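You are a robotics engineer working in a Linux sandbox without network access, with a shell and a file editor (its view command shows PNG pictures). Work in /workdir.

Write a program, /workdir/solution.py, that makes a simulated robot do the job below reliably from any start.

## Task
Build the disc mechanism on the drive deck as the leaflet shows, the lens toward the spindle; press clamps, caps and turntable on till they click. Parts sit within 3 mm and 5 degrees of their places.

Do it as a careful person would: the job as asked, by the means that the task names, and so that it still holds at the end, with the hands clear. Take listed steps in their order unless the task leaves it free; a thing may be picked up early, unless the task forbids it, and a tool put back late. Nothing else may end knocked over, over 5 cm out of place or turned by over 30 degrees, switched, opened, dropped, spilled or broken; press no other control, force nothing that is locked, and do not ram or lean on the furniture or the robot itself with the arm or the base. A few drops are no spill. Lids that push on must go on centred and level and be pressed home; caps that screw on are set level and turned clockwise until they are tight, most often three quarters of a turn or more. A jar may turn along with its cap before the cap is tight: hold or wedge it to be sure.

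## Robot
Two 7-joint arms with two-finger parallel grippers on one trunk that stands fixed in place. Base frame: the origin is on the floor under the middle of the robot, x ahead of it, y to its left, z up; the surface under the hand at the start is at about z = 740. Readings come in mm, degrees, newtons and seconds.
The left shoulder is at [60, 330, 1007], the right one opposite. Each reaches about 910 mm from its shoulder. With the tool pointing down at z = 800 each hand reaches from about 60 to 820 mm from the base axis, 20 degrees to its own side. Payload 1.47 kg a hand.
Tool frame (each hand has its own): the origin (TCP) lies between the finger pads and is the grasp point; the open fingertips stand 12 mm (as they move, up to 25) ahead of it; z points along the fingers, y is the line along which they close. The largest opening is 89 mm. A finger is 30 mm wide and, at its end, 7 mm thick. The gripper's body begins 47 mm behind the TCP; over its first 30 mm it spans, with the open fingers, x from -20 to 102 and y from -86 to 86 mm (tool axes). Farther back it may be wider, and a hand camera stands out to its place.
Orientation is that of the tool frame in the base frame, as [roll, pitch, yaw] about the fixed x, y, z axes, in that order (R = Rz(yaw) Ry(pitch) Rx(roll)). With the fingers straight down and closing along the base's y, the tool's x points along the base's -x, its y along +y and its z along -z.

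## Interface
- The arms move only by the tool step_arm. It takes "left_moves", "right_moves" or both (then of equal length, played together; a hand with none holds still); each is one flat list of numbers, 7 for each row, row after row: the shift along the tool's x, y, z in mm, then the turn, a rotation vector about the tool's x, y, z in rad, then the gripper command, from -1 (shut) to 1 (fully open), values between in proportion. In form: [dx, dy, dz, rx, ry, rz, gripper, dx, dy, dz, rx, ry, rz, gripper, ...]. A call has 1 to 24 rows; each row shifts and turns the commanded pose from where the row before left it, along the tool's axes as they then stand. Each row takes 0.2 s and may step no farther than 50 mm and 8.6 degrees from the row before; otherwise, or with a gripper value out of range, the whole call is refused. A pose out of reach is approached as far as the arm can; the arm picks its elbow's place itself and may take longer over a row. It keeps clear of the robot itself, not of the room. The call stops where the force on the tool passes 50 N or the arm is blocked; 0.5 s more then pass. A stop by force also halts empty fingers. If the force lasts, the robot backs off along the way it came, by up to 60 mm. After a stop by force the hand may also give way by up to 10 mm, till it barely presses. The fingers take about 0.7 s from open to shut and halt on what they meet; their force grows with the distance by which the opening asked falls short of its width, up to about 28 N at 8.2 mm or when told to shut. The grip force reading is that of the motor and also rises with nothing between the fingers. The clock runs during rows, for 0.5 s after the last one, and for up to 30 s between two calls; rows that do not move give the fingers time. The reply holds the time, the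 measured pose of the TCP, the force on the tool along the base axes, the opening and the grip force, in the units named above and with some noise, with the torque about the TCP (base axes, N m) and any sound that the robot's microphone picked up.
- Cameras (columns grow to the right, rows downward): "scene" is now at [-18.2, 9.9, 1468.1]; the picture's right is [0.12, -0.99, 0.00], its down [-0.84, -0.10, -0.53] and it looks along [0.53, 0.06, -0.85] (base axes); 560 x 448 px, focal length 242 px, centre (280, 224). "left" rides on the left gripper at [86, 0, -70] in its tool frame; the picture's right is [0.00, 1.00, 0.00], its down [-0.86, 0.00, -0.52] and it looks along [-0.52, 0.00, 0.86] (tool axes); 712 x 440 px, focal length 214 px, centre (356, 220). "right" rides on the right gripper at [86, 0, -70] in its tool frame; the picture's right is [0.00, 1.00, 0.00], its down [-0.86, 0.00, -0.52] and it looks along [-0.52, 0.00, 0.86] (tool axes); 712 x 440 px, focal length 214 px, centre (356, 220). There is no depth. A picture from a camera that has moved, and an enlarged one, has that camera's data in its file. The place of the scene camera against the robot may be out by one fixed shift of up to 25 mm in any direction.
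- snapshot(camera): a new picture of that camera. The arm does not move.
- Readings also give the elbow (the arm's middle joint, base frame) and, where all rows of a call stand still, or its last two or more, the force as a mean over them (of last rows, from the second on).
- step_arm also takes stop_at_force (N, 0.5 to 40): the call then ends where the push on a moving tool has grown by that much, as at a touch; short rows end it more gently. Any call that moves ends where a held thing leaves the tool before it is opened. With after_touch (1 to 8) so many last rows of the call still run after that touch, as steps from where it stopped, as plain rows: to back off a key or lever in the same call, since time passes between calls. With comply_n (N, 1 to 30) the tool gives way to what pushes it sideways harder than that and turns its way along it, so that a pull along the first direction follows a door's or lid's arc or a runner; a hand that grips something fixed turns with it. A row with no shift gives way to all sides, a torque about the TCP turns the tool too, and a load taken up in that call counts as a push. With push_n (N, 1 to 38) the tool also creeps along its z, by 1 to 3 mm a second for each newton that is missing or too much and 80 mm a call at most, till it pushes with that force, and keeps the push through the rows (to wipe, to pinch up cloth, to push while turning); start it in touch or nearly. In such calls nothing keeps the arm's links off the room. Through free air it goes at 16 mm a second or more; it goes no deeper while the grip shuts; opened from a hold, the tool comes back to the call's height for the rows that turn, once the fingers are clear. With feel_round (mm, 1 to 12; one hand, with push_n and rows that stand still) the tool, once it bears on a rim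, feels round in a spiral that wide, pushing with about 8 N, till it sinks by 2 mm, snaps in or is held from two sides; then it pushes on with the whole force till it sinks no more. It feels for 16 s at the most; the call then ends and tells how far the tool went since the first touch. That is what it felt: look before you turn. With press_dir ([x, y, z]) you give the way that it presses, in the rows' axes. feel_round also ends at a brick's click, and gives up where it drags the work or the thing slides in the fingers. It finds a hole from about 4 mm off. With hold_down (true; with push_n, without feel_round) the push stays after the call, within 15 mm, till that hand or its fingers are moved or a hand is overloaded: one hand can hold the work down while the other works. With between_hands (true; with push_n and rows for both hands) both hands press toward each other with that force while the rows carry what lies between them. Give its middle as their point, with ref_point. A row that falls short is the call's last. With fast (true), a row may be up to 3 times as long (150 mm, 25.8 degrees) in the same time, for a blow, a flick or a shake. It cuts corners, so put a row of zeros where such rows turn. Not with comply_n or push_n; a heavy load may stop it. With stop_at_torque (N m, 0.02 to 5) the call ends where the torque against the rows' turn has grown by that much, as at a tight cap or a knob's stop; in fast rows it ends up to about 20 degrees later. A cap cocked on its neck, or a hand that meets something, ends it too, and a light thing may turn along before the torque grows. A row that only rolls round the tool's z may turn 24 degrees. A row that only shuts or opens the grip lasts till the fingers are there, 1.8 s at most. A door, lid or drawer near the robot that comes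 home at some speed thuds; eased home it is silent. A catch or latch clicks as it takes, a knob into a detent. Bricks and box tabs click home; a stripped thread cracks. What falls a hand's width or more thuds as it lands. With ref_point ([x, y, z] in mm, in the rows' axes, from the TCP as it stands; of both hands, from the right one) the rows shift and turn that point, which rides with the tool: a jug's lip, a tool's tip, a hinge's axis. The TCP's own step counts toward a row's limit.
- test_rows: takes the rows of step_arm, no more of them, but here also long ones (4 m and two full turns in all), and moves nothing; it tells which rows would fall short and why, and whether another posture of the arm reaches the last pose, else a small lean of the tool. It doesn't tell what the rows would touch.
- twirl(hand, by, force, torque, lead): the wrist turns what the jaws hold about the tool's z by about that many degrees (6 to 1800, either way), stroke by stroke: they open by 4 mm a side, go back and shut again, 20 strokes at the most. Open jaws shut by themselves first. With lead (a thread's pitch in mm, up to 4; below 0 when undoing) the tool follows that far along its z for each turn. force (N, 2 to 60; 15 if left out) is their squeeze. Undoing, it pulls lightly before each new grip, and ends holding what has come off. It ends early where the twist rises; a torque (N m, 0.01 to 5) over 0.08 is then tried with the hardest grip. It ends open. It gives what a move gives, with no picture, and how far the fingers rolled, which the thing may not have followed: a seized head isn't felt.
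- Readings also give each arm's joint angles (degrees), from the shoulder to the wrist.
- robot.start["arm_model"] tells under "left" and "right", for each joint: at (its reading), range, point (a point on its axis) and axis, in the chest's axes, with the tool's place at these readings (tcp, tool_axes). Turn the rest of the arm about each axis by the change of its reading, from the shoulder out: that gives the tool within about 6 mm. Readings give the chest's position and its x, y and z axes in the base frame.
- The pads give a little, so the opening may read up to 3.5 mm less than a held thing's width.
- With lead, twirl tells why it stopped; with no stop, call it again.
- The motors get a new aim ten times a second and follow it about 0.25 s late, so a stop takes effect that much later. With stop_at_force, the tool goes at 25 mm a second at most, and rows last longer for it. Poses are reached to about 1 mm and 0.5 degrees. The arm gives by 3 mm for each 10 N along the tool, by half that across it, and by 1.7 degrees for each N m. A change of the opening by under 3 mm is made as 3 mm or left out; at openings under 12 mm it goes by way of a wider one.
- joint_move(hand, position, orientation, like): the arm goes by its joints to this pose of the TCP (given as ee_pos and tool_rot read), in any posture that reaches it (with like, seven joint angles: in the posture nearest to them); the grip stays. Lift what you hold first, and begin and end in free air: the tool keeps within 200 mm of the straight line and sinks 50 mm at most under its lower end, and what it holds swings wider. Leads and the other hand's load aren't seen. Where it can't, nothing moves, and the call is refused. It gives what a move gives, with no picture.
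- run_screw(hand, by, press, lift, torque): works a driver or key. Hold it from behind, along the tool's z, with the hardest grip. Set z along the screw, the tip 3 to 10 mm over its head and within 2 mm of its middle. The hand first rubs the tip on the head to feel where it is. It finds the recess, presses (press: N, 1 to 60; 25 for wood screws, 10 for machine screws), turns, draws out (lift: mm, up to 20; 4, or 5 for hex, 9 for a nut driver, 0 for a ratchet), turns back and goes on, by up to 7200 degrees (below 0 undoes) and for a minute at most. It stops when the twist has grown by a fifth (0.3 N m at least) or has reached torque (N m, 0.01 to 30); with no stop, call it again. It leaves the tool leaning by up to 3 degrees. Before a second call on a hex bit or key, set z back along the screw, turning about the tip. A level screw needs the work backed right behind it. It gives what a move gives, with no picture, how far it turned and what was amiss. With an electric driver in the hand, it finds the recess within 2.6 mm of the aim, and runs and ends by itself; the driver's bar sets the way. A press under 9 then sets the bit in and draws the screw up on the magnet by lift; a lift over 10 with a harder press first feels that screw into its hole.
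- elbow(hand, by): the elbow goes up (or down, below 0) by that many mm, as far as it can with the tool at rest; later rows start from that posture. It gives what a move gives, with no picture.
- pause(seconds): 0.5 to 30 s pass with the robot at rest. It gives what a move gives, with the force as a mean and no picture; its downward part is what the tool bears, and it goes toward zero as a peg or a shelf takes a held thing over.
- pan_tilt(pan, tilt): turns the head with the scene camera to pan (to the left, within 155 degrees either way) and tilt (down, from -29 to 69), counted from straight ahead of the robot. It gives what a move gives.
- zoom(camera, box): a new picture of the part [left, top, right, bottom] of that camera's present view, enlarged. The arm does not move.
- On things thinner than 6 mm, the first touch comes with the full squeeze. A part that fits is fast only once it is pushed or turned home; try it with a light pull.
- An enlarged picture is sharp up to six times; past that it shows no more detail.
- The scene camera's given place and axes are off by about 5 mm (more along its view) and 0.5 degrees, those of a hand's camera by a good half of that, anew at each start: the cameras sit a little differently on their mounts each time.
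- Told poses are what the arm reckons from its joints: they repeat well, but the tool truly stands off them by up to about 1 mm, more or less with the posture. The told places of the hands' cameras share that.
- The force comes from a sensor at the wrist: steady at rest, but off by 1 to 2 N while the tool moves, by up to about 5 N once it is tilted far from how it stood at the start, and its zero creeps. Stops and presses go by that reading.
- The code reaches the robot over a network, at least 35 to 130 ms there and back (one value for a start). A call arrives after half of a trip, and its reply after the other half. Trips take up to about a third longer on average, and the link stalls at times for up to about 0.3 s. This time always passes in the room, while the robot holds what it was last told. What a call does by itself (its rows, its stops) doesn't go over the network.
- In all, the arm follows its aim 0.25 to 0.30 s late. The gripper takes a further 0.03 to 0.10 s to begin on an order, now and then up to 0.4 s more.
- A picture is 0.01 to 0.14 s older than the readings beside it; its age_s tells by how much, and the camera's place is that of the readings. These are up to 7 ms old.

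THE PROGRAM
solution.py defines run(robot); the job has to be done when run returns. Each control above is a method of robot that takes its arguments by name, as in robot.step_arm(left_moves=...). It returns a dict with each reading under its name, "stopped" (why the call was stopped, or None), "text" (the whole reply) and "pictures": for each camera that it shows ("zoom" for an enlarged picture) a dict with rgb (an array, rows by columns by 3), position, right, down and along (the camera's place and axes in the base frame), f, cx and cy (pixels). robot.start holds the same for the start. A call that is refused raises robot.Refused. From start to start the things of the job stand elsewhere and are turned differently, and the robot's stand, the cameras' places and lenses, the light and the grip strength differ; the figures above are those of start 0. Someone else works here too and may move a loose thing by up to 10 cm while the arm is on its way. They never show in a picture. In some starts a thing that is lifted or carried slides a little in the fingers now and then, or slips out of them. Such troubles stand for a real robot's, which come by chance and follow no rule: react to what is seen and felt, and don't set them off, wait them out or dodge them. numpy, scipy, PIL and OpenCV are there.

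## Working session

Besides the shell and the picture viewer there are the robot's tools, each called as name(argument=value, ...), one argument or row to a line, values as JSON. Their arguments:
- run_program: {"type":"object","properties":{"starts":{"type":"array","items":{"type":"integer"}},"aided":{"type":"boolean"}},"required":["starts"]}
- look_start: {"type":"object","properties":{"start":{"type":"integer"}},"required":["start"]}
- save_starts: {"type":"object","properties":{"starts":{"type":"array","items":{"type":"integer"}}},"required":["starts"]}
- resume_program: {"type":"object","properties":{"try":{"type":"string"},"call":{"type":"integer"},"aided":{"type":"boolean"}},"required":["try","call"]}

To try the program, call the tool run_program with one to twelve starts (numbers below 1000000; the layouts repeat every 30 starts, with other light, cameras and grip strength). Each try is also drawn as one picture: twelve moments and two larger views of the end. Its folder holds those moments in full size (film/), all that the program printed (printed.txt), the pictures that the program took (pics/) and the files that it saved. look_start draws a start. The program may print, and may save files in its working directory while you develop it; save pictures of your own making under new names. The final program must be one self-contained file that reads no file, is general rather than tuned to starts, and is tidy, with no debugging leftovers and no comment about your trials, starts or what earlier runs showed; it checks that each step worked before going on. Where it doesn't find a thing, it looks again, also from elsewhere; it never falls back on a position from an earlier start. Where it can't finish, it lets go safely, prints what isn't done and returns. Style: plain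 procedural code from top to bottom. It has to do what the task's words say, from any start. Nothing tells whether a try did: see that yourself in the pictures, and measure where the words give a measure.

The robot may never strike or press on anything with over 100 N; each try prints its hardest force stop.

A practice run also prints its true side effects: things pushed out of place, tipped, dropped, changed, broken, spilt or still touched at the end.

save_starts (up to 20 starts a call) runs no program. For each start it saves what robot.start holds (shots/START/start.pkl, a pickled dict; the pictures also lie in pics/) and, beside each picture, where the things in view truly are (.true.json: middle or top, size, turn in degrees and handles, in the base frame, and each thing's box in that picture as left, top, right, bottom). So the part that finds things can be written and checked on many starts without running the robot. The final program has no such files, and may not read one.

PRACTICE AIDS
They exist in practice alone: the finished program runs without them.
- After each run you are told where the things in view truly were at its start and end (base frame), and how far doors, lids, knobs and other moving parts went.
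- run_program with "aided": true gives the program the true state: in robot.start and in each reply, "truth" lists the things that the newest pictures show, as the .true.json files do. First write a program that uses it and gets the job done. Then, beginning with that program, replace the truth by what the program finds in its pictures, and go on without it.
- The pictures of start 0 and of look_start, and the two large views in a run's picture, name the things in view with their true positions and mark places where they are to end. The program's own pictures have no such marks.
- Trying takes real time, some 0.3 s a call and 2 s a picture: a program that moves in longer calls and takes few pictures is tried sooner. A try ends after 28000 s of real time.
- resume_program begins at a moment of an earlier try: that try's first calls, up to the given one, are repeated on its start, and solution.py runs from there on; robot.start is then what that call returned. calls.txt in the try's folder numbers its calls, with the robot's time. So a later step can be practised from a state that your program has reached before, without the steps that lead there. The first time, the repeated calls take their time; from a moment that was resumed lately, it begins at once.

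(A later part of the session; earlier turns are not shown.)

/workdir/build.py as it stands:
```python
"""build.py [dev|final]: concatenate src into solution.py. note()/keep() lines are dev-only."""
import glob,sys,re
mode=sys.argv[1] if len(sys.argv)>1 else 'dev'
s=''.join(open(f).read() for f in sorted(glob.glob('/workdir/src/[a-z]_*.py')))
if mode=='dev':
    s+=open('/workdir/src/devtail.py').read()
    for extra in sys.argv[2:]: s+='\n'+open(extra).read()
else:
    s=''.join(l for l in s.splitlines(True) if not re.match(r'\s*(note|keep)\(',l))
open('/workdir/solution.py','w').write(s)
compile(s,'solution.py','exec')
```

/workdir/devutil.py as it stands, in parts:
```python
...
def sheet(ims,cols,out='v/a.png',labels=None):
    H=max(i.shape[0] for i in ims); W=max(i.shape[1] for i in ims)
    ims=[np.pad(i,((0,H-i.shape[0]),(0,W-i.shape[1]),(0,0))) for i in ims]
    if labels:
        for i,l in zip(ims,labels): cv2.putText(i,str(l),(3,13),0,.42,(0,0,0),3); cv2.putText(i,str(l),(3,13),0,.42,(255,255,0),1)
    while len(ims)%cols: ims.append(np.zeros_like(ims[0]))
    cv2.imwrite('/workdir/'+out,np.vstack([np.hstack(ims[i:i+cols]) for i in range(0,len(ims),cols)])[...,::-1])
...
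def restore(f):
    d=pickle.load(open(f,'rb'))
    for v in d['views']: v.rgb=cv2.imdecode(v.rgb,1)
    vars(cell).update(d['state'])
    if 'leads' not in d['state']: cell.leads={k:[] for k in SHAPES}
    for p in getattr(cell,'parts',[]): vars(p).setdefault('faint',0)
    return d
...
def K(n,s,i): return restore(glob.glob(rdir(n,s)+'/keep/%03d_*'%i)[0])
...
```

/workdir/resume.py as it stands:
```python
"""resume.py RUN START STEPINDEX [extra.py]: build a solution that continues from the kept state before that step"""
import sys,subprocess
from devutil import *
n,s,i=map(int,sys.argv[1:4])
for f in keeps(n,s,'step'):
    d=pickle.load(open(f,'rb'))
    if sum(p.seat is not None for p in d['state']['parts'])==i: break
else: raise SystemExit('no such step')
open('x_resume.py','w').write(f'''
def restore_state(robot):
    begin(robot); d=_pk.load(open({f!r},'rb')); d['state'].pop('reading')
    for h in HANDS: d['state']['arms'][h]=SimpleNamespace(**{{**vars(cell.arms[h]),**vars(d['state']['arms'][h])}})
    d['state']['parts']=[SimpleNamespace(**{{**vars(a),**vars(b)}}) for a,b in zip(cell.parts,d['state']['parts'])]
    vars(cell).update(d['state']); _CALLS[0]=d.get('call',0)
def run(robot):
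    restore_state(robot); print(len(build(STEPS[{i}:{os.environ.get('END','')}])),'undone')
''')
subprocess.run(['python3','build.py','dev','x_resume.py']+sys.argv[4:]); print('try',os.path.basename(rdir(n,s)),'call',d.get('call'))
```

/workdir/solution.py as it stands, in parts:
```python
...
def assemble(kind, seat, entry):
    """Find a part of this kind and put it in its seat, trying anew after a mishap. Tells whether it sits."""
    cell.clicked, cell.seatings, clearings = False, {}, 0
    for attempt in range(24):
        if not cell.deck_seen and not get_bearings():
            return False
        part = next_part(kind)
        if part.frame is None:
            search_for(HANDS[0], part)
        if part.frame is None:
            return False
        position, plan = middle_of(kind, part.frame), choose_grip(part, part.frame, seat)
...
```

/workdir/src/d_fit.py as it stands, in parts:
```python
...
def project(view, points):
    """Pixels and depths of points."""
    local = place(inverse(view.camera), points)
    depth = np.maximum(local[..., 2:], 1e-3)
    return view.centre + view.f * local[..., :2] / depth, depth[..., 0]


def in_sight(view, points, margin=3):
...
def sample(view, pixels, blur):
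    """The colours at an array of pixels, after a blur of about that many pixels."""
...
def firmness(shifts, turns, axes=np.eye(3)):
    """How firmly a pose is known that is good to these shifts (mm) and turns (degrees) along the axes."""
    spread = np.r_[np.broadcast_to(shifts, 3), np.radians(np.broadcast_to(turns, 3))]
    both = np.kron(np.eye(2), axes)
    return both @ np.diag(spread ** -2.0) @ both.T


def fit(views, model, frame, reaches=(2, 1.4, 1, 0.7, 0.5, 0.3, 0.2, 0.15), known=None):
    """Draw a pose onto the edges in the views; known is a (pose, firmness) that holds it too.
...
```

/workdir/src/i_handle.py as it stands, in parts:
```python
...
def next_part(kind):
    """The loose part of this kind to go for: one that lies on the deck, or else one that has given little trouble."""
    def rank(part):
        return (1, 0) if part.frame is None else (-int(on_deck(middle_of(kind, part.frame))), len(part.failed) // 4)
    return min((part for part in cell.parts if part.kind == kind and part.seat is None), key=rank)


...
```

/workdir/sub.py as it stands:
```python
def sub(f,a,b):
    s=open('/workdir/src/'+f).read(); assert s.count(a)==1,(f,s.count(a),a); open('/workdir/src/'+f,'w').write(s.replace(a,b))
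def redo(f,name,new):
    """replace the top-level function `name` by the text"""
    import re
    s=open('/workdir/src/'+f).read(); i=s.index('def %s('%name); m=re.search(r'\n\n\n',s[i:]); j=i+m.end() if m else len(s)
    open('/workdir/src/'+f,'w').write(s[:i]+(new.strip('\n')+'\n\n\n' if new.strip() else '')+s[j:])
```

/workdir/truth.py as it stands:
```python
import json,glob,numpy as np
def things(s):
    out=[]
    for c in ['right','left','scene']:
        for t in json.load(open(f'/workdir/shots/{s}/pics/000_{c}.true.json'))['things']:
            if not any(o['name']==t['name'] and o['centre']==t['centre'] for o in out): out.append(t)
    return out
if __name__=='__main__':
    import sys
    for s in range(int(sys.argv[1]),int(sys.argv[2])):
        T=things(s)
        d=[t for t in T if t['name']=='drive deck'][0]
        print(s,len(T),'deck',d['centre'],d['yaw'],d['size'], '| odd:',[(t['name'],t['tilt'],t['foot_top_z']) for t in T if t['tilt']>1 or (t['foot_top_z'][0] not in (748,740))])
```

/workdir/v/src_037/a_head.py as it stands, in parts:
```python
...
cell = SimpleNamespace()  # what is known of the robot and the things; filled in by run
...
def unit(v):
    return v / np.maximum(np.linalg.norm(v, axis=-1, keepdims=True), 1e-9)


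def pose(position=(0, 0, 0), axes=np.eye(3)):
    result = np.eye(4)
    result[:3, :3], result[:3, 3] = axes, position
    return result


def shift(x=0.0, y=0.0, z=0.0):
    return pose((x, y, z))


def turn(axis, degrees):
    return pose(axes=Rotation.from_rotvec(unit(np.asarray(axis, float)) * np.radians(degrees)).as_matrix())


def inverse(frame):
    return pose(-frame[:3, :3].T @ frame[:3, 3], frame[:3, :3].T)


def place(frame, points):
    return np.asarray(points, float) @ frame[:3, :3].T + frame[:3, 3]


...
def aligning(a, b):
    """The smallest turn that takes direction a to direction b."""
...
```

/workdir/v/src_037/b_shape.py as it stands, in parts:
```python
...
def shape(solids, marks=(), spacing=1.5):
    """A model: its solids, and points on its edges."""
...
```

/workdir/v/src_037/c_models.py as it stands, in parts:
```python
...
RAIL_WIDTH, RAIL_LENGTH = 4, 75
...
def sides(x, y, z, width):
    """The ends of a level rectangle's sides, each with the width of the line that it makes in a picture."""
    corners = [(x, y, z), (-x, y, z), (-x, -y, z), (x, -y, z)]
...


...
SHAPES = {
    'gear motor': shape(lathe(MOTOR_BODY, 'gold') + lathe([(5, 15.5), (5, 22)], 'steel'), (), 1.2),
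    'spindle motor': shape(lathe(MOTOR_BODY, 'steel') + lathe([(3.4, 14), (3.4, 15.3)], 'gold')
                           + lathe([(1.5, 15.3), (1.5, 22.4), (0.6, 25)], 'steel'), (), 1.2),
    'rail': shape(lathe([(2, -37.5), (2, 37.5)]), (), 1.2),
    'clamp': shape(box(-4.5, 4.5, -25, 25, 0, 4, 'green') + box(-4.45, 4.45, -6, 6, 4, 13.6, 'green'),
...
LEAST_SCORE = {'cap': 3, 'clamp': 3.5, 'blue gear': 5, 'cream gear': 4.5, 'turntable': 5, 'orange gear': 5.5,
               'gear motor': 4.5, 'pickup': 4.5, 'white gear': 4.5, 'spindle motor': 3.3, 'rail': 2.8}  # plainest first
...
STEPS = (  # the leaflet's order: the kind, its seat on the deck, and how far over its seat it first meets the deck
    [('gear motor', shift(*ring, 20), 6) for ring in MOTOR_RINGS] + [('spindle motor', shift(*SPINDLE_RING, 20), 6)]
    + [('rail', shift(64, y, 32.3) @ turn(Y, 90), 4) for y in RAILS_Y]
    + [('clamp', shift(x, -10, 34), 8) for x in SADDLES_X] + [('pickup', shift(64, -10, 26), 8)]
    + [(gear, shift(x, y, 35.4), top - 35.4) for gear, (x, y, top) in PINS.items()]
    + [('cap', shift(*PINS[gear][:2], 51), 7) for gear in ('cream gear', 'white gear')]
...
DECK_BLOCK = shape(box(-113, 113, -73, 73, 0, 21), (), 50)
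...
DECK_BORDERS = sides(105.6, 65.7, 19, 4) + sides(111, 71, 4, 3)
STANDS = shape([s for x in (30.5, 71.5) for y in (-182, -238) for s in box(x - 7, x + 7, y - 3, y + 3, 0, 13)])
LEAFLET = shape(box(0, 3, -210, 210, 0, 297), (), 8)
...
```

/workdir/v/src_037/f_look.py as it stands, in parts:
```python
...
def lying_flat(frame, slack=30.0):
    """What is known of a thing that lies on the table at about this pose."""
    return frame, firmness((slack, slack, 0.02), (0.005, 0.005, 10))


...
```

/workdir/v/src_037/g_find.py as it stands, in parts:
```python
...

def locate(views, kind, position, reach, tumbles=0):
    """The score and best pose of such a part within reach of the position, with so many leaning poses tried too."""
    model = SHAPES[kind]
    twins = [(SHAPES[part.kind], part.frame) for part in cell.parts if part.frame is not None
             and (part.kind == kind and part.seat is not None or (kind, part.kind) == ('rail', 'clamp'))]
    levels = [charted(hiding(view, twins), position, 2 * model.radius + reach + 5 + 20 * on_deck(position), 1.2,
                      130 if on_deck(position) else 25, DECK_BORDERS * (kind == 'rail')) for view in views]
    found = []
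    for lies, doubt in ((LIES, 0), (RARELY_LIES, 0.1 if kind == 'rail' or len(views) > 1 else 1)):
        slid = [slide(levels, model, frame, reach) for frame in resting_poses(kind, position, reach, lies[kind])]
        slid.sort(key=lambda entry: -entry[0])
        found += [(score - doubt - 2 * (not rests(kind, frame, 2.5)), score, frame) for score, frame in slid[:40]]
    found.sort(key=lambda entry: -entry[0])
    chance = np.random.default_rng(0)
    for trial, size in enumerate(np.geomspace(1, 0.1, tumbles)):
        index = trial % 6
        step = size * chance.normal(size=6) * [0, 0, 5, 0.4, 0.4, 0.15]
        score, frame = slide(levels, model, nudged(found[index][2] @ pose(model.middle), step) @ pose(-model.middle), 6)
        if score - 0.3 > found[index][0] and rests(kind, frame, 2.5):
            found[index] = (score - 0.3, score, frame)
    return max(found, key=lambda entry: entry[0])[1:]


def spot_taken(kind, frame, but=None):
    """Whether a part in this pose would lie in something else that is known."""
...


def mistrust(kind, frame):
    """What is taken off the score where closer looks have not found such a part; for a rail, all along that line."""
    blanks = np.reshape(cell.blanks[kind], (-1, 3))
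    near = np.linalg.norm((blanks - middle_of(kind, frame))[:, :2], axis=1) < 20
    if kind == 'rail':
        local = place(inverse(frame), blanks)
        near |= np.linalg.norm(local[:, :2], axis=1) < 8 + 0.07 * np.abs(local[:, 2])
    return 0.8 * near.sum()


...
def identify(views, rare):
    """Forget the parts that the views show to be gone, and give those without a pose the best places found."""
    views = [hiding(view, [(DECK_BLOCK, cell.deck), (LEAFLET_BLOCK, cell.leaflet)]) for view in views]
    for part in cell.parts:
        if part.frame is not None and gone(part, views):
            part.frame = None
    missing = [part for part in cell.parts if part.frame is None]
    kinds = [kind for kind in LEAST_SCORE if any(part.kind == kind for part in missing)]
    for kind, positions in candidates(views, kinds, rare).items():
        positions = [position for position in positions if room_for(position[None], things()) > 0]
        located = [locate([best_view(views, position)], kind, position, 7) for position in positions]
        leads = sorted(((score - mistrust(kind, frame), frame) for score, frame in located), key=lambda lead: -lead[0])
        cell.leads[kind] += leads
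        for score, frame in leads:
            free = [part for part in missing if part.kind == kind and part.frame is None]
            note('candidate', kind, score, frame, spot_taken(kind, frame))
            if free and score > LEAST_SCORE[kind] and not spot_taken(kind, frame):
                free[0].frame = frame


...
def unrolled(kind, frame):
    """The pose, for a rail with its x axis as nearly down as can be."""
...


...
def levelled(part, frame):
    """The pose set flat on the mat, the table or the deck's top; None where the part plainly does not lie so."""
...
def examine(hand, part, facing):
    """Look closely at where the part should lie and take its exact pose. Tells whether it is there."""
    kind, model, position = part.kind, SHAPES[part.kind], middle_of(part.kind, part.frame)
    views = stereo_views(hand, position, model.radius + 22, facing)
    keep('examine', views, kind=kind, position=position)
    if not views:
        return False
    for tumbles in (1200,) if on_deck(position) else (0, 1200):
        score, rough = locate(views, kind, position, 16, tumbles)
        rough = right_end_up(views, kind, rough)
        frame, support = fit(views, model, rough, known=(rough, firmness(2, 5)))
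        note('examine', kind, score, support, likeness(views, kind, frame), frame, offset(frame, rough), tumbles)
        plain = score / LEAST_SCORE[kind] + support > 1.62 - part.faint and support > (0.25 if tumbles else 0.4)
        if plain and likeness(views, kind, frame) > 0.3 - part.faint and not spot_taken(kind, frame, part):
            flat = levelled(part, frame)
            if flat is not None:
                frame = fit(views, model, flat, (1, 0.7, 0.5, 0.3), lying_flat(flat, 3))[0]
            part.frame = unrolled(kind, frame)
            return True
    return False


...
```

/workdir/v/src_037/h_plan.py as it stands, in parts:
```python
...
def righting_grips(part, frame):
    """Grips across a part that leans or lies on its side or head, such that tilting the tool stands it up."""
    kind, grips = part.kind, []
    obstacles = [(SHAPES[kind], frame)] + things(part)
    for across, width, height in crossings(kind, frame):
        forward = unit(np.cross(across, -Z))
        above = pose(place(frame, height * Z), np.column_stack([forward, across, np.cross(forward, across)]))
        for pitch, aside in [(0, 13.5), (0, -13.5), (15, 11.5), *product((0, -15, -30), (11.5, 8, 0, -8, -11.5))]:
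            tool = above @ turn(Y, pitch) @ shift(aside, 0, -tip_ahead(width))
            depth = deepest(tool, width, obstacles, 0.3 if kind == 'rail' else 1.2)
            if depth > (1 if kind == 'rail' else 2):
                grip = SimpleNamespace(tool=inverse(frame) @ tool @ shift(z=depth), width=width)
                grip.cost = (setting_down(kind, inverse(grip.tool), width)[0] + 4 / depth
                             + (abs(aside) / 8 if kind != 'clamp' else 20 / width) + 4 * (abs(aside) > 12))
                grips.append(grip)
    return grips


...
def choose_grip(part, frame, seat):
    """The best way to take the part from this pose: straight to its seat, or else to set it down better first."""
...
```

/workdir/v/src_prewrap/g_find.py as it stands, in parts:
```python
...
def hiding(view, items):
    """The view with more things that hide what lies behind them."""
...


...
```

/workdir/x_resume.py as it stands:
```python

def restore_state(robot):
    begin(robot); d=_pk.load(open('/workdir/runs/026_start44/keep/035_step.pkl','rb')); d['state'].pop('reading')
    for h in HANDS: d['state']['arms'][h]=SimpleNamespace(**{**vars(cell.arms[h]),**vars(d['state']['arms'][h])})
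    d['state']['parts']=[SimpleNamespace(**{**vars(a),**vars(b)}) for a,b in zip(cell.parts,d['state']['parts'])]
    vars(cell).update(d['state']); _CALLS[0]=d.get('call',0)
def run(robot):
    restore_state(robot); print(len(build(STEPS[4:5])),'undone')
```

```bash
cd /workdir && export OMP_NUM_THREADS=1 OPENBLAS_NUM_THREADS=1 && cat > e1.py <<'EOF'
from sub import *
sub('g_find.py','''def locate(views, kind, position, reach, tumbles=0):''','''def against_deck(views):
    """The score and best pose of a rail that has rolled against the deck, where it is a bright streak in the shadow."""
    found = []
    for start, end, _ in DECK_FOOT:
        start, end = place(cell.deck, [start, end])
        along = unit(end - start)
        points = start + np.outer(np.arange(-40, np.linalg.norm(end - start) + 40), along)
        lines, streaks = np.array([points, points + 5 * np.cross(along, Z)]), []
        for view in views:
            on, beside = np.log(sample(view, project(view, lines)[0], 1).max(2) + 40)
            streaks.append(np.clip(on - beside, -0.2, 0.15) * in_sight(view, lines[1]))
        scores = 0.45 * np.convolve(np.mean(streaks, axis=0), np.ones(RAIL_LENGTH), 'valid')
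        frame = pose(points[RAIL_LENGTH // 2 + scores.argmax()]) @ aligning(Z, along)
        found.append((scores.max(), unrolled('rail', frame)))
    return max(found, key=lambda entry: entry[0])


def locate(views, kind, position, reach, tumbles=0):''')
sub('g_find.py','''    found = []
    for lies, doubt in''','''    streaks = [against_deck(views)] if kind == 'rail' else []
    found = [(score, score, frame) for score, frame in streaks if np.linalg.norm(frame[:3, 3] - position) < reach]
    for lies, doubt in''')
sub('g_find.py','''        leads = sorted(((score''','''        if kind == 'rail':
            located.append(max((against_deck([view]) for view in views), key=lambda entry: entry[0]))
        leads = sorted(((score''')
sub('c_models.py','''STANDS = shape(''','''DECK_FOOT = sides(114.3, 74.3, 2, RAIL_WIDTH)
STANDS = shape(''')
EOF
python3 e1.py; cat > q4.py <<'EOF'
from devutil import *
if sys.argv[1]=='p':
    for i in (39,41,46,50,52,57,61):
        d=K(37,90,i)
        print(i,['%.2f %s'%(r[0],place(inverse(cell.deck),r[1][:3,3]).round()) for r in [against_deck([v]) for v in d['views']] if r[0]>1])
    d=K(37,90,39); identify(d['views'],False)
    part=next_part('rail'); print(place(inverse(cell.deck),part.frame[:3,3]))
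    views=d['views']; 
    score,rough=locate(views,'rail',part.frame[:3,3]+[3,2,0],16); frame,support=fit(views,SHAPES['rail'],rough,known=(rough,firmness(2,5)))
    print(score,support,(inverse(cell.deck)@frame).round(2),spot_taken('rail',frame,part)); flat=levelled(part,frame); print(flat is not None)
    if flat is not None: print((inverse(cell.deck)@fit(views, SHAPES['rail'], flat, (1, 0.7, 0.5, 0.3), lying_flat(flat, 3))[0]).round(2))
    for x in (83.5,0,-50):
        part.frame=cell.deck@shift(x,74.3,2)@turn(Y,90)
        t=time.time(); plan=choose_grip(part,part.frame,STEPS[4][1]); print(time.time()-t, plan and (plan.hand,plan.cost,plan.width,plan.home is not None,(inverse(cell.deck)@part.frame@plan.tool).round(2)))
else:
    out=[]
    for f in sorted(glob.glob('runs/0[23]*/keep/*_tile.pkl'))+sorted(glob.glob('runs/0[23]*/keep/*_search.pkl')):
        if '037_start90' in f or int(f[5:8])<24: continue
        d=restore(f)
        for v in d['views']:
            r=against_deck([hiding(v,[(DECK_BLOCK,cell.deck)])]); out.append((round(r[0],2),place(inverse(cell.deck),r[1][:3,3]).round(),f))
    out.sort(key=lambda e:-e[0]); print(len(out))
    for o in out[:8]: print(o)
EOF
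python3 q4.py p & timeout 500 python3 q4.py n > o1.txt; wait; cat o1.txt
```

```text
39 ['4.82 [85. 74.  2.]', '4.70 [84. 74.  2.]']
41 ['4.78 [85. 74.  2.]', '4.82 [85. 74.  2.]']
46 []
50 ['4.11 [84. 74.  2.]', '3.02 [84. 74.  2.]', '4.81 [83. 74.  2.]', '4.78 [84. 74.  2.]']
52 ['4.83 [85. 74.  2.]', '4.77 [84. 74.  2.]']
57 []
61 ['4.39 [83. 74.  2.]', '2.20 [84. 74.  2.]', '4.63 [83. 74.  2.]', '3.81 [83. 74.  2.]']
[85.3 74.3  2. ]
4.755619829893113 0.6219661694769447 [[ 3.000e-02  1.000e-02 -1.000e+00  8.500e+01]
 [ 0.000e+00 -1.000e+00 -1.000e-02  7.241e+01]
 [-1.000e+00  0.000e+00 -3.000e-02 -2.620e+00]
 [ 0.000e+00  0.000e+00  0.000e+00  1.000e+00]] False
False
7.42635178565979 None
5.925116539001465 None
6.183516263961792 None
1546
(np.float64(1.94), array([114., -71.,   2.]), 'runs/037_start106/keep/006_tile.pkl')
(np.float64(1.79), array([114., -71.,   2.]), 'runs/025_start46/keep/006_tile.pkl')
(np.float64(1.79), array([114.,  77.,   2.]), 'runs/026_start44/keep/189_search.pkl')
(np.float64(1.75), array([114., -65.,   2.]), 'runs/031_start76/keep/006_tile.pkl')
(np.float64(1.62), array([114.,  77.,   2.]), 'runs/026_start44/keep/189_search.pkl')
(np.float64(1.54), array([114.,  77.,   2.]), 'runs/026_start44/keep/179_tile.pkl')
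(np.float64(1.54), array([114.,  77.,   2.]), 'runs/026_start44/keep/182_search.pkl')
(np.float64(1.53), array([114.,  77.,   2.]), 'runs/026_start44/keep/077_tile.pkl')
```

```bash
cd /workdir && export OMP_NUM_THREADS=1 OPENBLAS_NUM_THREADS=1 && cat > e1.py <<'EOF'
from sub import *
sub('g_find.py','''    streaks = [against_deck(views)] if kind == 'rail' else []
    found = [(score, score, frame) for score, frame in streaks if np.linalg.norm(frame[:3, 3] - position) < reach]
''','''    found = []
''')
sub('g_find.py','''    for tumbles in (1200,) if''','''    score, frame = against_deck(views)
    if kind == 'rail' and score > LEAST_SCORE[kind] and np.linalg.norm(frame[:3, 3] - position) < 16:
        part.frame = frame
        return True
    for tumbles in (1200,) if''')
sub('h_plan.py','[(0, 13.5), (0, -13.5),','[(0, 13.8), (0, -13.8),')
EOF
python3 e1.py; python3 q4.py p | tail -16; python3 step.py 37 90 4 14; grep -n "" runs/037_start90/calls.txt | sed -n 255,275p | cut -c1-120; python3 - <<'EOF'
from devutil import *
for i in (36,37,38,39): print(i,K(37,90,i).get('call'))
EOF
```

```text
[[ 0.    0.13  0.99 83.84]
 [ 0.    0.99 -0.13 77.7 ]
 [-1.    0.    0.    1.9 ]
 [ 0.    0.    0.    1.  ]]
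6.828976631164551 ('left', np.float64(30.363296204802523), 75, False, array([[ 0.  ,  1.  ,  0.  , 83.5 ],
       [ 1.  ,  0.  ,  0.  , 88.1 ],
       [ 0.  ,  0.  , -1.  , 17.33],
       [ 0.  ,  0.  ,  0.  ,  1.  ]]))
4.687479257583618 ('left', np.float64(30.404335062170844), 75, False, array([[ 0.  ,  1.  ,  0.  , -0.  ],
       [ 1.  ,  0.  ,  0.  , 88.1 ],
       [ 0.  ,  0.  , -1.  , 17.33],
       [ 0.  ,  0.  ,  0.  ,  1.  ]]))
5.5617289543151855 ('left', np.float64(30.425204546067036), 75, False, array([[  0.  ,   1.  ,   0.  , -50.  ],
       [  1.  ,   0.  ,   0.  ,  88.1 ],
       [  0.  ,   0.  ,  -1.  ,  17.33],
       [  0.  ,   0.  ,   0.  ,   1.  ]]))
c258/k36 examine rail 4.43 .52 1.00 ([462 -167 749] z[.87 .48 0] h29.2) 0
c258/k36 planned []
c258/k36 plan right 12.86 87 True ([464 -171 764] z[0 0 -1.00] h-61.3)
c262/k36 last look .10 [.14 -.12 0]
c271/k38 examine rail .52 .12 1.00 ([470 -179 755] z[.98 .08 .17] h6.1) 0
c271/k38 examine rail .52 .12 1.00 ([470 -179 755] z[.98 .08 .17] h6.1) 1200
c275/k39 searched rail ([658 103 741] z[0 1.00 0] h90.0)
c281/k40 examine rail 2.13 .32 1.00 ([669 120 742] z[.34 .94 0] h-106.5) 0
c281/k40 examine rail 2.13 .32 1.00 ([669 120 742] z[.34 .94 0] h-106.5) 1200
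c316/k50 lead 2.67 ([564 439 746] z[.99 .05 .12] h3.0)
c316/k50 searched rail ([564 439 746] z[.99 .05 .12] h3.0)
c328/k51 examine rail 1.30 .25 1.00 ([570 441 741] z[1.00 -.03 -.06] h179.4) 0
c328/k51 examine rail 1.30 .25 1.00 ([570 441 741] z[1.00 -.03 -.06] h179.4) 1200
c376/k63 lead 2.13 ([337 -263 749] z[0 1.00 0] h90.0)
255:255 350.2 s zoom
256:256 351.7 s step_arm
257:257 352.8 s pause
258:258 352.9 s zoom
259:259 356.1 s step_arm
260:260 358.9 s joint_move
261:261 360.0 s pause
262:262 360.1 s zoom
263:263 362.4 s step_arm
264:264 364.6 s joint_move
265:265 366.2 s joint_move
266:266 368.8 s joint_move
267:267 369.9 s pause
268:268 370.0 s zoom
269:269 371.3 s step_arm
270:270 372.4 s pause
271:271 372.5 s zoom
272:272 377.9 s joint_move
273:273 378.9 s pause
274:274 379.0 s zoom
275:275 379.1 s zoom
36 258
37 262
38 271
39 275
```

```bash
cd /workdir; END=5 python3 resume.py 37 90 4 && sed -i "s#keep/035_step.pkl#keep/037_last.pkl#" x_resume.py && python3 build.py dev x_resume.py && cat x_resume.py
```

```text
try 037_start90 call 252

def restore_state(robot):
    begin(robot); d=_pk.load(open('/workdir/runs/037_start90/keep/037_last.pkl','rb')); d['state'].pop('reading')
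    for h in HANDS: d['state']['arms'][h]=SimpleNamespace(**{**vars(cell.arms[h]),**vars(d['state']['arms'][h])})
    d['state']['parts']=[SimpleNamespace(**{**vars(a),**vars(b)}) for a,b in zip(cell.parts,d['state']['parts'])]
    vars(cell).update(d['state']); _CALLS[0]=d.get('call',0)
def run(robot):
    restore_state(robot); print(len(build(STEPS[4:5])),'undone')
```

resume_program(
  try="037_start90",
  call=262,
)

```text
start 90: the program ran to its end; ended at 4783 s after 1166 calls; force stops 0; side effects: none; picture: runs/038_start90/film.png
truly, at the start (base frame, mm): drive deck middle [452.0, -7.0, 777.0], turned -176.0 degrees; silver spindle motor middle [332.0, -168.0, 760.0], turned 139.0 degrees; gold gear motor middle [425.0, -299.0, 759.0], turned -1.0 degrees; gold gear motor middle [495.0, -317.0, 759.0], turned -176.0 degrees; large cream gear middle [499.0, 245.0, 755.0], turned -89.0 degrees; white gear middle [354.0, 262.0, 755.0], turned -66.0 degrees; orange gear middle [502.0, 432.0, 755.0], turned 30.0 degrees; small blue gear middle [508.0, 321.0, 755.0], turned -22.0 degrees; steel guide rail middle [461.0, -164.0, 750.0], turned 29.0 degrees; steel guide rail middle [595.0, -158.0, 750.0], turned -55.0 degrees; laser pickup middle [320.0, -266.0, 757.0], turned -180.0 degrees; red gear cap middle [420.0, 493.0, 746.0], turned 26.0 degrees; red gear cap middle [436.0, 237.0, 754.0], turned 11.0 degrees; green rail clamp middle [514.0, -233.0, 752.0], turned 129.0 degrees; green rail clamp middle [491.0, -281.0, 752.0], turned 117.0 degrees; black turntable middle [290.0, 327.0, 752.0], turned 64.0 degrees
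truly, at the end (base frame, mm): drive deck middle [452.0, -7.0, 777.0], turned -176.0 degrees; silver spindle motor middle [450.0, 2.0, 780.0], turned 113.0 degrees; gold gear motor middle [536.0, 44.0, 779.0], turned 33.0 degrees; gold gear motor middle [369.0, -52.0, 779.0], turned -156.0 degrees; large cream gear middle [499.0, 245.0, 755.0], turned -89.0 degrees; white gear middle [354.0, 262.0, 755.0], turned -66.0 degrees; orange gear middle [502.0, 432.0, 755.0], turned 30.0 degrees; small blue gear middle [508.0, 321.0, 755.0], turned -22.0 degrees; steel guide rail middle [375.0, -88.0, 750.0], turned 4.0 degrees; steel guide rail middle [389.0, -22.0, 780.0], turned 4.0 degrees; laser pickup middle [320.0, -266.0, 757.0], turned -180.0 degrees; red gear cap middle [420.0, 493.0, 746.0], turned 26.0 degrees; red gear cap middle [436.0, 237.0, 754.0], turned 11.0 degrees; green rail clamp middle [514.0, -233.0, 752.0], turned 129.0 degrees; green rail clamp middle [492.0, -281.0, 752.0], turned 117.0 degrees; black turntable middle [290.0, 327.0, 752.0], turned 64.0 degrees
1 undone
```

```bash
cd /workdir && grep -v candidate runs/038_start90/log.txt | head -40 | cut -c1-170
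```

```text
288/c268/k2 examine rail 0.59 0.14 1.00 pose([470.04 -181.20 753.78] z[0.99 0.10 0.14] h6.0) [-0.17 0.13 -0.68 | 0.10 -0.79 -0.18] 0
290/c268/k2 examine rail 0.59 0.14 1.00 pose([470.04 -181.20 753.78] z[0.99 0.10 0.14] h6.0) [-0.17 0.13 -0.68 | 0.10 -0.79 -0.18] 1200
313/c273/k3 searched rail pose([374.18 -87.78 750.00] z[1.00 0.07 0.00] h4.1)
337/c279/k4 examine rail 2.93 0.48 1.00 pose([375.38 -89.79 748.91] z[1.00 0.02 0.01] h0.4) [1.21 0.49 -0.99 | -0.00 -0.79 0.89] 0
339/c279/k4 examine rail 2.93 0.48 1.00 pose([375.38 -89.79 748.91] z[1.00 0.02 0.01] h0.4) [1.21 0.49 -0.99 | -0.00 -0.79 0.89] 1200
438/c295/k9 searched rail pose([374.18 -87.78 750.00] z[1.00 0.07 0.00] h4.1)
460/c301/k10 examine rail 2.79 0.47 1.00 pose([375.44 -89.66 749.04] z[1.00 0.02 0.00] h2.4) [0.44 0.61 -0.86 | 0.00 -0.09 1.05] 0
462/c301/k10 examine rail 2.79 0.47 1.00 pose([375.44 -89.66 749.04] z[1.00 0.02 0.00] h2.4) [0.44 0.61 -0.86 | 0.00 -0.09 1.05] 1200
556/c317/k15 searched rail pose([375.17 -87.71 750.00] z[1.00 0.07 0.00] h4.1)
601/c327/k16 examine rail 3.04 0.50 1.00 pose([375.43 -89.86 747.93] z[1.00 0.01 -0.02] h-179.7) [1.09 0.34 -1.97 | 0.00 1.35 0.61] 0
604/c327/k16 examine rail 3.04 0.50 1.00 pose([375.43 -89.86 747.93] z[1.00 0.01 -0.02] h-179.7) [1.09 0.34 -1.97 | 0.00 1.35 0.61] 1200
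840/c361/k26 lead 2.51 pose([565.51 439.75 746.46] z[0.99 0.05 0.12] h3.0)
840/c361/k26 searched rail pose([565.51 439.75 746.46] z[0.99 0.05 0.12] h3.0)
862/c367/k27 examine rail 1.36 0.26 1.00 pose([570.29 441.46 741.15] z[1.00 -0.02 -0.03] h179.7) [-0.36 -1.73 -0.76 | -0.01 1.55 -1.22] 0
865/c367/k27 examine rail 1.36 0.26 1.00 pose([570.29 441.46 741.15] z[1.00 -0.02 -0.03] h179.7) [-0.36 -1.73 -0.76 | -0.01 1.55 -1.22] 1200
1227/c415/k39 lead 2.67 pose([660.94 -81.96 741.90] z[0.00 1.00 0.00] h90.0)
1227/c415/k39 searched rail pose([660.94 -81.96 741.90] z[0.00 1.00 0.00] h90.0)
1255/c424/k40 examine rail 3.63 0.41 1.00 pose([667.74 -64.13 743.06] z[0.01 1.00 -0.06] h-90.1) [0.13 2.83 1.15 | -3.48 -0.01 -0.49] 0
1257/c424/k40 examine rail 3.63 0.41 1.00 pose([667.74 -64.13 743.06] z[0.01 1.00 -0.06] h-90.1) [0.13 2.83 1.15 | -3.48 -0.01 -0.49] 1200
1609/c473/k52 lead 2.72 pose([579.30 -410.69 741.90] z[0.63 0.78 0.00] h51.0)
1609/c473/k52 searched rail pose([579.30 -410.69 741.90] z[0.63 0.78 0.00] h51.0)
1629/c479/k53 examine rail 2.23 0.19 1.00 pose([568.83 -419.42 741.97] z[0.69 0.72 0.03] h45.5) [0.36 0.43 0.06 | 1.40 -1.40 1.01] 0
1631/c479/k53 examine rail 2.23 0.19 1.00 pose([568.83 -419.42 741.97] z[0.69 0.72 0.03] h45.5) [0.36 0.43 0.06 | 1.40 -1.40 1.01] 1200
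1955/c527/k65 lead 2.30 pose([337.37 -274.50 749.90] z[0.00 1.00 0.00] h90.0)
1955/c527/k65 searched rail pose([337.37 -274.50 749.90] z[0.00 1.00 0.00] h90.0)
1989/c537/k66 examine rail 1.27 0.25 1.00 pose([337.33 -268.04 750.41] z[0.07 1.00 -0.01] h-93.2) [-0.87 -0.21 0.51 | -0.69 0.03 -0.97] 0
1991/c537/k66 examine rail 1.27 0.25 1.00 pose([337.33 -268.04 750.41] z[0.07 1.00 -0.01] h-93.2) [-0.87 -0.21 0.51 | -0.69 0.03 -0.97] 1200
2298/c585/k78 lead 1.98 pose([252.69 351.32 741.90] z[0.71 0.71 0.00] h45.0)
2298/c585/k78 lead 1.98 pose([252.69 351.32 741.90] z[0.71 0.71 0.00] h45.0)
2298/c585/k78 searched rail pose([252.69 351.32 741.90] z[0.71 0.71 0.00] h45.0)
2320/c594/k79 examine rail 0.74 0.20 1.00 pose([268.71 336.11 743.32] z[-0.52 0.85 -0.03] h-59.3) [0.19 -0.21 1.42 | -1.45 -0.84 1.23] 0
2322/c594/k79 examine rail 0.74 0.20 1.00 pose([268.71 336.11 743.32] z[-0.52 0.85 -0.03] h-59.3) [0.19 -0.21 1.42 | -1.45 -0.84 1.23] 1200
2644/c644/k91 lead 2.27 pose([431.84 145.29 749.90] z[0.00 1.00 0.00] h90.0)
2644/c644/k91 searched rail pose([431.84 145.29 749.90] z[0.00 1.00 0.00] h90.0)
2664/c650/k92 examine rail 0.21 0.08 1.00 pose([430.00 161.69 749.40] z[-0.70 0.71 -0.00] h-45.1) [-0.17 0.57 -0.51 | -0.10 -0.10 -0.34] 0
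2666/c650/k92 examine rail 0.21 0.08 1.00 pose([430.00 161.69 749.40] z[-0.70 0.71 -0.00] h-45.1) [-0.17 0.57 -0.51 | -0.10 -0.10 -0.34] 1200
2961/c698/k104 lead 1.96 pose([258.20 84.66 741.90] z[0.99 0.10 0.00] h6.0)
2961/c698/k104 lead 1.96 pose([258.20 84.66 741.90] z[0.99 0.10 0.00] h6.0)
2961/c698/k104 searched rail pose([258.20 84.66 741.90] z[0.99 0.10 0.00] h6.0)
2980/c704/k105 examine rail 0.53 0.22 1.00 pose([258.28 97.41 742.79] z[-0.40 0.92 0.05] h113.7) [0.08 -0.58 0.89 | 2.50 1.11 -0.56] 0
```

```bash
cd /workdir && export OMP_NUM_THREADS=1 OPENBLAS_NUM_THREADS=1 && cat > q5.py <<'EOF'
from devutil import *
ims=[]
for i in (4,10,16):
    d=K(38,90,i); r=against_deck(d['views']); print(r[0],r[1][:3,3],d['position'])
    for v in d['views']:
        g=np.stack(np.meshgrid(np.arange(20,150,0.2),np.arange(84,64,-0.2),[2]),-1)[:,:,0]
        p=place(cell.deck,g)
        im=np.clip(sample(v,project(v,p)[0],0.5)*1.1,0,255).astype('u1'); im[48,:30]=(255,0,0); im[23,:30]=(0,0,255); ims.append(im)
        print(i,place(inverse(cell.deck),v.camera[:3,3]).round(), against_deck([v])[0])
sheet(ims,2)
EOF
python3 q5.py
```

```text
2.6543448396027087 [376.17049195 -87.63510489 750.        ] [374.1755292  -87.77696255 750.        ]
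4 [ 31.  49. 152.] 0.7272941641509533
4 [131.  48. 152.] 5.016836290061474
2.128338050097227 [376.17049195 -87.63510489 750.        ] [374.1755292  -87.77696255 750.        ]
10 [ 32.  49. 152.] 0.18829504251480103
10 [132.  48. 153.] 5.057460732758045
2.413997048512101 [376.17049195 -87.63510489 750.        ] [375.17301057 -87.70603372 750.        ]
16 [ 31.  48. 153.] 0.27913373708724976
16 [131.  49. 152.] 5.062500201165676
```

View /workdir/v/a.png

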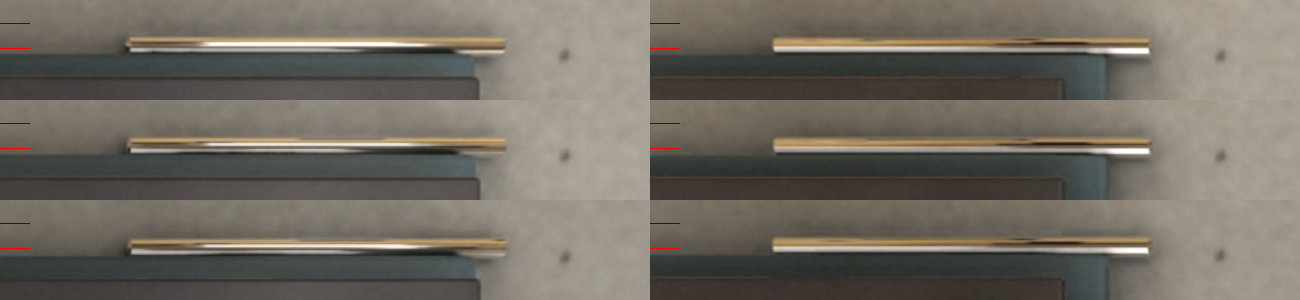

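```bash
cd /workdir && export OMP_NUM_THREADS=1 OPENBLAS_NUM_THREADS=1 && cat > e1.py <<'EOF'
from sub import *
redo('g_find.py','against_deck','''def against_deck(views):
    """The score and best pose of a rail that has rolled against the deck, where it is a bright streak in the shadow."""
    found = []
    for view, (start, end, _) in product(views, DECK_FOOT):
        start, end = place(cell.deck, [start, end])
        along = unit(end - start)
        points = start + np.outer(np.arange(-40, np.linalg.norm(end - start) + 40), along)
        lines = np.array([points + outward * np.cross(along, Z) for outward in (-1, 0, 1, 4, 5, 6)])
        on, beside = np.log(sample(view, project(view, lines)[0], 1).reshape(2, 3, -1, 3).max((1, 3)) + 40)
        streak = np.clip(on - beside, -0.2, 0.15) * in_sight(view, lines[-1])
        scores = 0.45 * np.convolve(streak, np.ones(RAIL_LENGTH), 'valid')
        frame = pose(points[RAIL_LENGTH // 2 + scores.argmax()]) @ aligning(Z, along)
        found.append((scores.max(), unrolled('rail', frame)))
    return max(found, key=lambda entry: entry[0])
''')
sub('g_find.py','''            located.append(max((against_deck([view]) for view in views), key=lambda entry: entry[0]))''','''            located.append(against_deck(views))''')
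EOF
python3 e1.py; sed -n '/^def against_deck/,/^def locate/p' src/g_find.py; (python3 q5.py; python3 q4.py p | head -8) & timeout 500 python3 q4.py n > o1.txt; wait; cat o1.txt
```

```text
def against_deck(views):
    """The score and best pose of a rail that has rolled against the deck, where it is a bright streak in the shadow."""
    found = []
    for view, (start, end, _) in product(views, DECK_FOOT):
        start, end = place(cell.deck, [start, end])
        along = unit(end - start)
        points = start + np.outer(np.arange(-40, np.linalg.norm(end - start) + 40), along)
        lines = np.array([points + outward * np.cross(along, Z) for outward in (-1, 0, 1, 4, 5, 6)])
        on, beside = np.log(sample(view, project(view, lines)[0], 1).reshape(2, 3, -1, 3).max((1, 3)) + 40)
        streak = np.clip(on - beside, -0.2, 0.15) * in_sight(view, lines[-1])
        scores = 0.45 * np.convolve(streak, np.ones(RAIL_LENGTH), 'valid')
        frame = pose(points[RAIL_LENGTH // 2 + scores.argmax()]) @ aligning(Z, along)
        found.append((scores.max(), unrolled('rail', frame)))
    return max(found, key=lambda entry: entry[0])


def locate(views, kind, position, reach, tumbles=0):
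4.966830043494702 [376.17049195 -87.63510489 750.        ] [374.1755292  -87.77696255 750.        ]
4 [ 31.  49. 152.] 4.439756458997727
4 [131.  48. 152.] 4.966830043494702
5.025194053351879 [376.17049195 -87.63510489 750.        ] [374.1755292  -87.77696255 750.        ]
10 [ 32.  49. 152.] 3.8548506259918214
10 [132.  48. 153.] 5.025194053351879
5.062500201165676 [376.17049195 -87.63510489 750.        ] [375.17301057 -87.70603372 750.        ]
16 [ 31.  48. 153.] 4.3475558996200565
16 [131.  49. 152.] 5.062500201165676
39 ['4.74 [84. 74.  2.]', '4.43 [84. 74.  2.]']
41 ['5.04 [84. 74.  2.]', '4.97 [84. 74.  2.]']
46 []
50 ['4.89 [83. 74.  2.]', '3.39 [83. 74.  2.]', '4.96 [83. 74.  2.]', '4.91 [84. 74.  2.]']
52 ['5.02 [84. 74.  2.]', '4.82 [84. 74.  2.]']
57 []
61 ['4.80 [83. 74.  2.]', '2.58 [83. 74.  2.]', '4.83 [83. 74.  2.]', '4.02 [83. 74.  2.]']
[84.3 74.3  2. ]
2176
(np.float64(5.02), array([83., 74.,  2.]), 'runs/038_start90/keep/108_tile.pkl')
(np.float64(5.02), array([83., 74.,  2.]), 'runs/038_start90/keep/106_search.pkl')
(np.float64(5.02), array([83., 74.,  2.]), 'runs/038_start90/keep/110_search.pkl')
(np.float64(5.01), array([84., 74.,  2.]), 'runs/038_start90/keep/028_search.pkl')
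(np.float64(5.01), array([83., 74.,  2.]), 'runs/038_start90/keep/041_search.pkl')
(np.float64(5.01), array([83., 74.,  2.]), 'runs/038_start90/keep/080_search.pkl')
(np.float64(5.0), array([83., 74.,  2.]), 'runs/038_start90/keep/003_search.pkl')
(np.float64(4.99), array([83., 74.,  2.]), 'runs/038_start90/keep/013_tile.pkl')
```

```bash
cd /workdir && export OMP_NUM_THREADS=1 OPENBLAS_NUM_THREADS=1 && sed -i "s/'037_start90' in f/'_start90' in f/; s#+sorted(glob.glob('runs/0\[23\]\*/keep/\*_search.pkl'))#+sorted(glob.glob('runs/0[23]*/keep/*_search.pkl'))+sorted(glob.glob('runs/03*/keep/*_examine.pkl'))#" q4.py && timeout 550 python3 q4.py n; python3 build.py dev x_resume.py; sed -i 's/for attempt in range(24)/for attempt in range(7)/' solution.py
```

```text
2548
(np.float64(1.95), array([114., -71.,   2.]), 'runs/037_start106/keep/006_tile.pkl')
(np.float64(1.77), array([114., -72.,   2.]), 'runs/031_start76/keep/040_examine.pkl')
(np.float64(1.75), array([114., -71.,   2.]), 'runs/025_start46/keep/006_tile.pkl')
(np.float64(1.75), array([114., -66.,   2.]), 'runs/031_start76/keep/006_tile.pkl')
(np.float64(1.7), array([114., -71.,   2.]), 'runs/037_start106/keep/002_tile.pkl')
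(np.float64(1.6), array([114., -70.,   2.]), 'runs/025_start46/keep/002_tile.pkl')
(np.float64(1.59), array([114.,  77.,   2.]), 'runs/026_start44/keep/189_search.pkl')
(np.float64(1.5), array([114., -77.,   2.]), 'runs/031_start76/keep/040_examine.pkl')
```

resume_program(
  try="037_start90",
  call=262,
)

```text
start 90: the program ran to its end; ended at 477 s after 70 calls; force stops 0; side effects: none; picture: runs/039_start90/film.png
truly, at the start (base frame, mm): drive deck middle [452.0, -7.0, 777.0], turned -176.0 degrees; silver spindle motor middle [332.0, -168.0, 760.0], turned 139.0 degrees; gold gear motor middle [425.0, -299.0, 759.0], turned -1.0 degrees; gold gear motor middle [495.0, -317.0, 759.0], turned -176.0 degrees; large cream gear middle [499.0, 245.0, 755.0], turned -89.0 degrees; white gear middle [354.0, 262.0, 755.0], turned -66.0 degrees; orange gear middle [502.0, 432.0, 755.0], turned 30.0 degrees; small blue gear middle [508.0, 321.0, 755.0], turned -22.0 degrees; steel guide rail middle [461.0, -164.0, 750.0], turned 29.0 degrees; steel guide rail middle [595.0, -158.0, 750.0], turned -55.0 degrees; laser pickup middle [320.0, -266.0, 757.0], turned -180.0 degrees; red gear cap middle [420.0, 493.0, 746.0], turned 26.0 degrees; red gear cap middle [436.0, 237.0, 754.0], turned 11.0 degrees; green rail clamp middle [514.0, -233.0, 752.0], turned 129.0 degrees; green rail clamp middle [491.0, -281.0, 752.0], turned 117.0 degrees; black turntable middle [290.0, 327.0, 752.0], turned 64.0 degrees
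truly, at the end (base frame, mm): drive deck middle [452.0, -7.0, 777.0], turned -176.0 degrees; silver spindle motor middle [450.0, 2.0, 780.0], turned 113.0 degrees; gold gear motor middle [536.0, 44.0, 779.0], turned 33.0 degrees; gold gear motor middle [369.0, -52.0, 779.0], turned -156.0 degrees; large cream gear middle [499.0, 245.0, 755.0], turned -89.0 degrees; white gear middle [354.0, 262.0, 755.0], turned -66.0 degrees; orange gear middle [502.0, 432.0, 755.0], turned 30.0 degrees; small blue gear middle [508.0, 321.0, 755.0], turned -22.0 degrees; steel guide rail middle [386.0, 18.0, 780.0], turned 4.0 degrees; steel guide rail middle [389.0, -22.0, 780.0], turned 4.0 degrees; laser pickup middle [320.0, -266.0, 757.0], turned -180.0 degrees; red gear cap middle [420.0, 493.0, 746.0], turned 26.0 degrees; red gear cap middle [436.0, 237.0, 754.0], turned 11.0 degrees; green rail clamp middle [514.0, -233.0, 752.0], turned 129.0 degrees; green rail clamp middle [492.0, -281.0, 752.0], turned 117.0 degrees; black turntable middle [290.0, 327.0, 752.0], turned 64.0 degrees
0 undone
```

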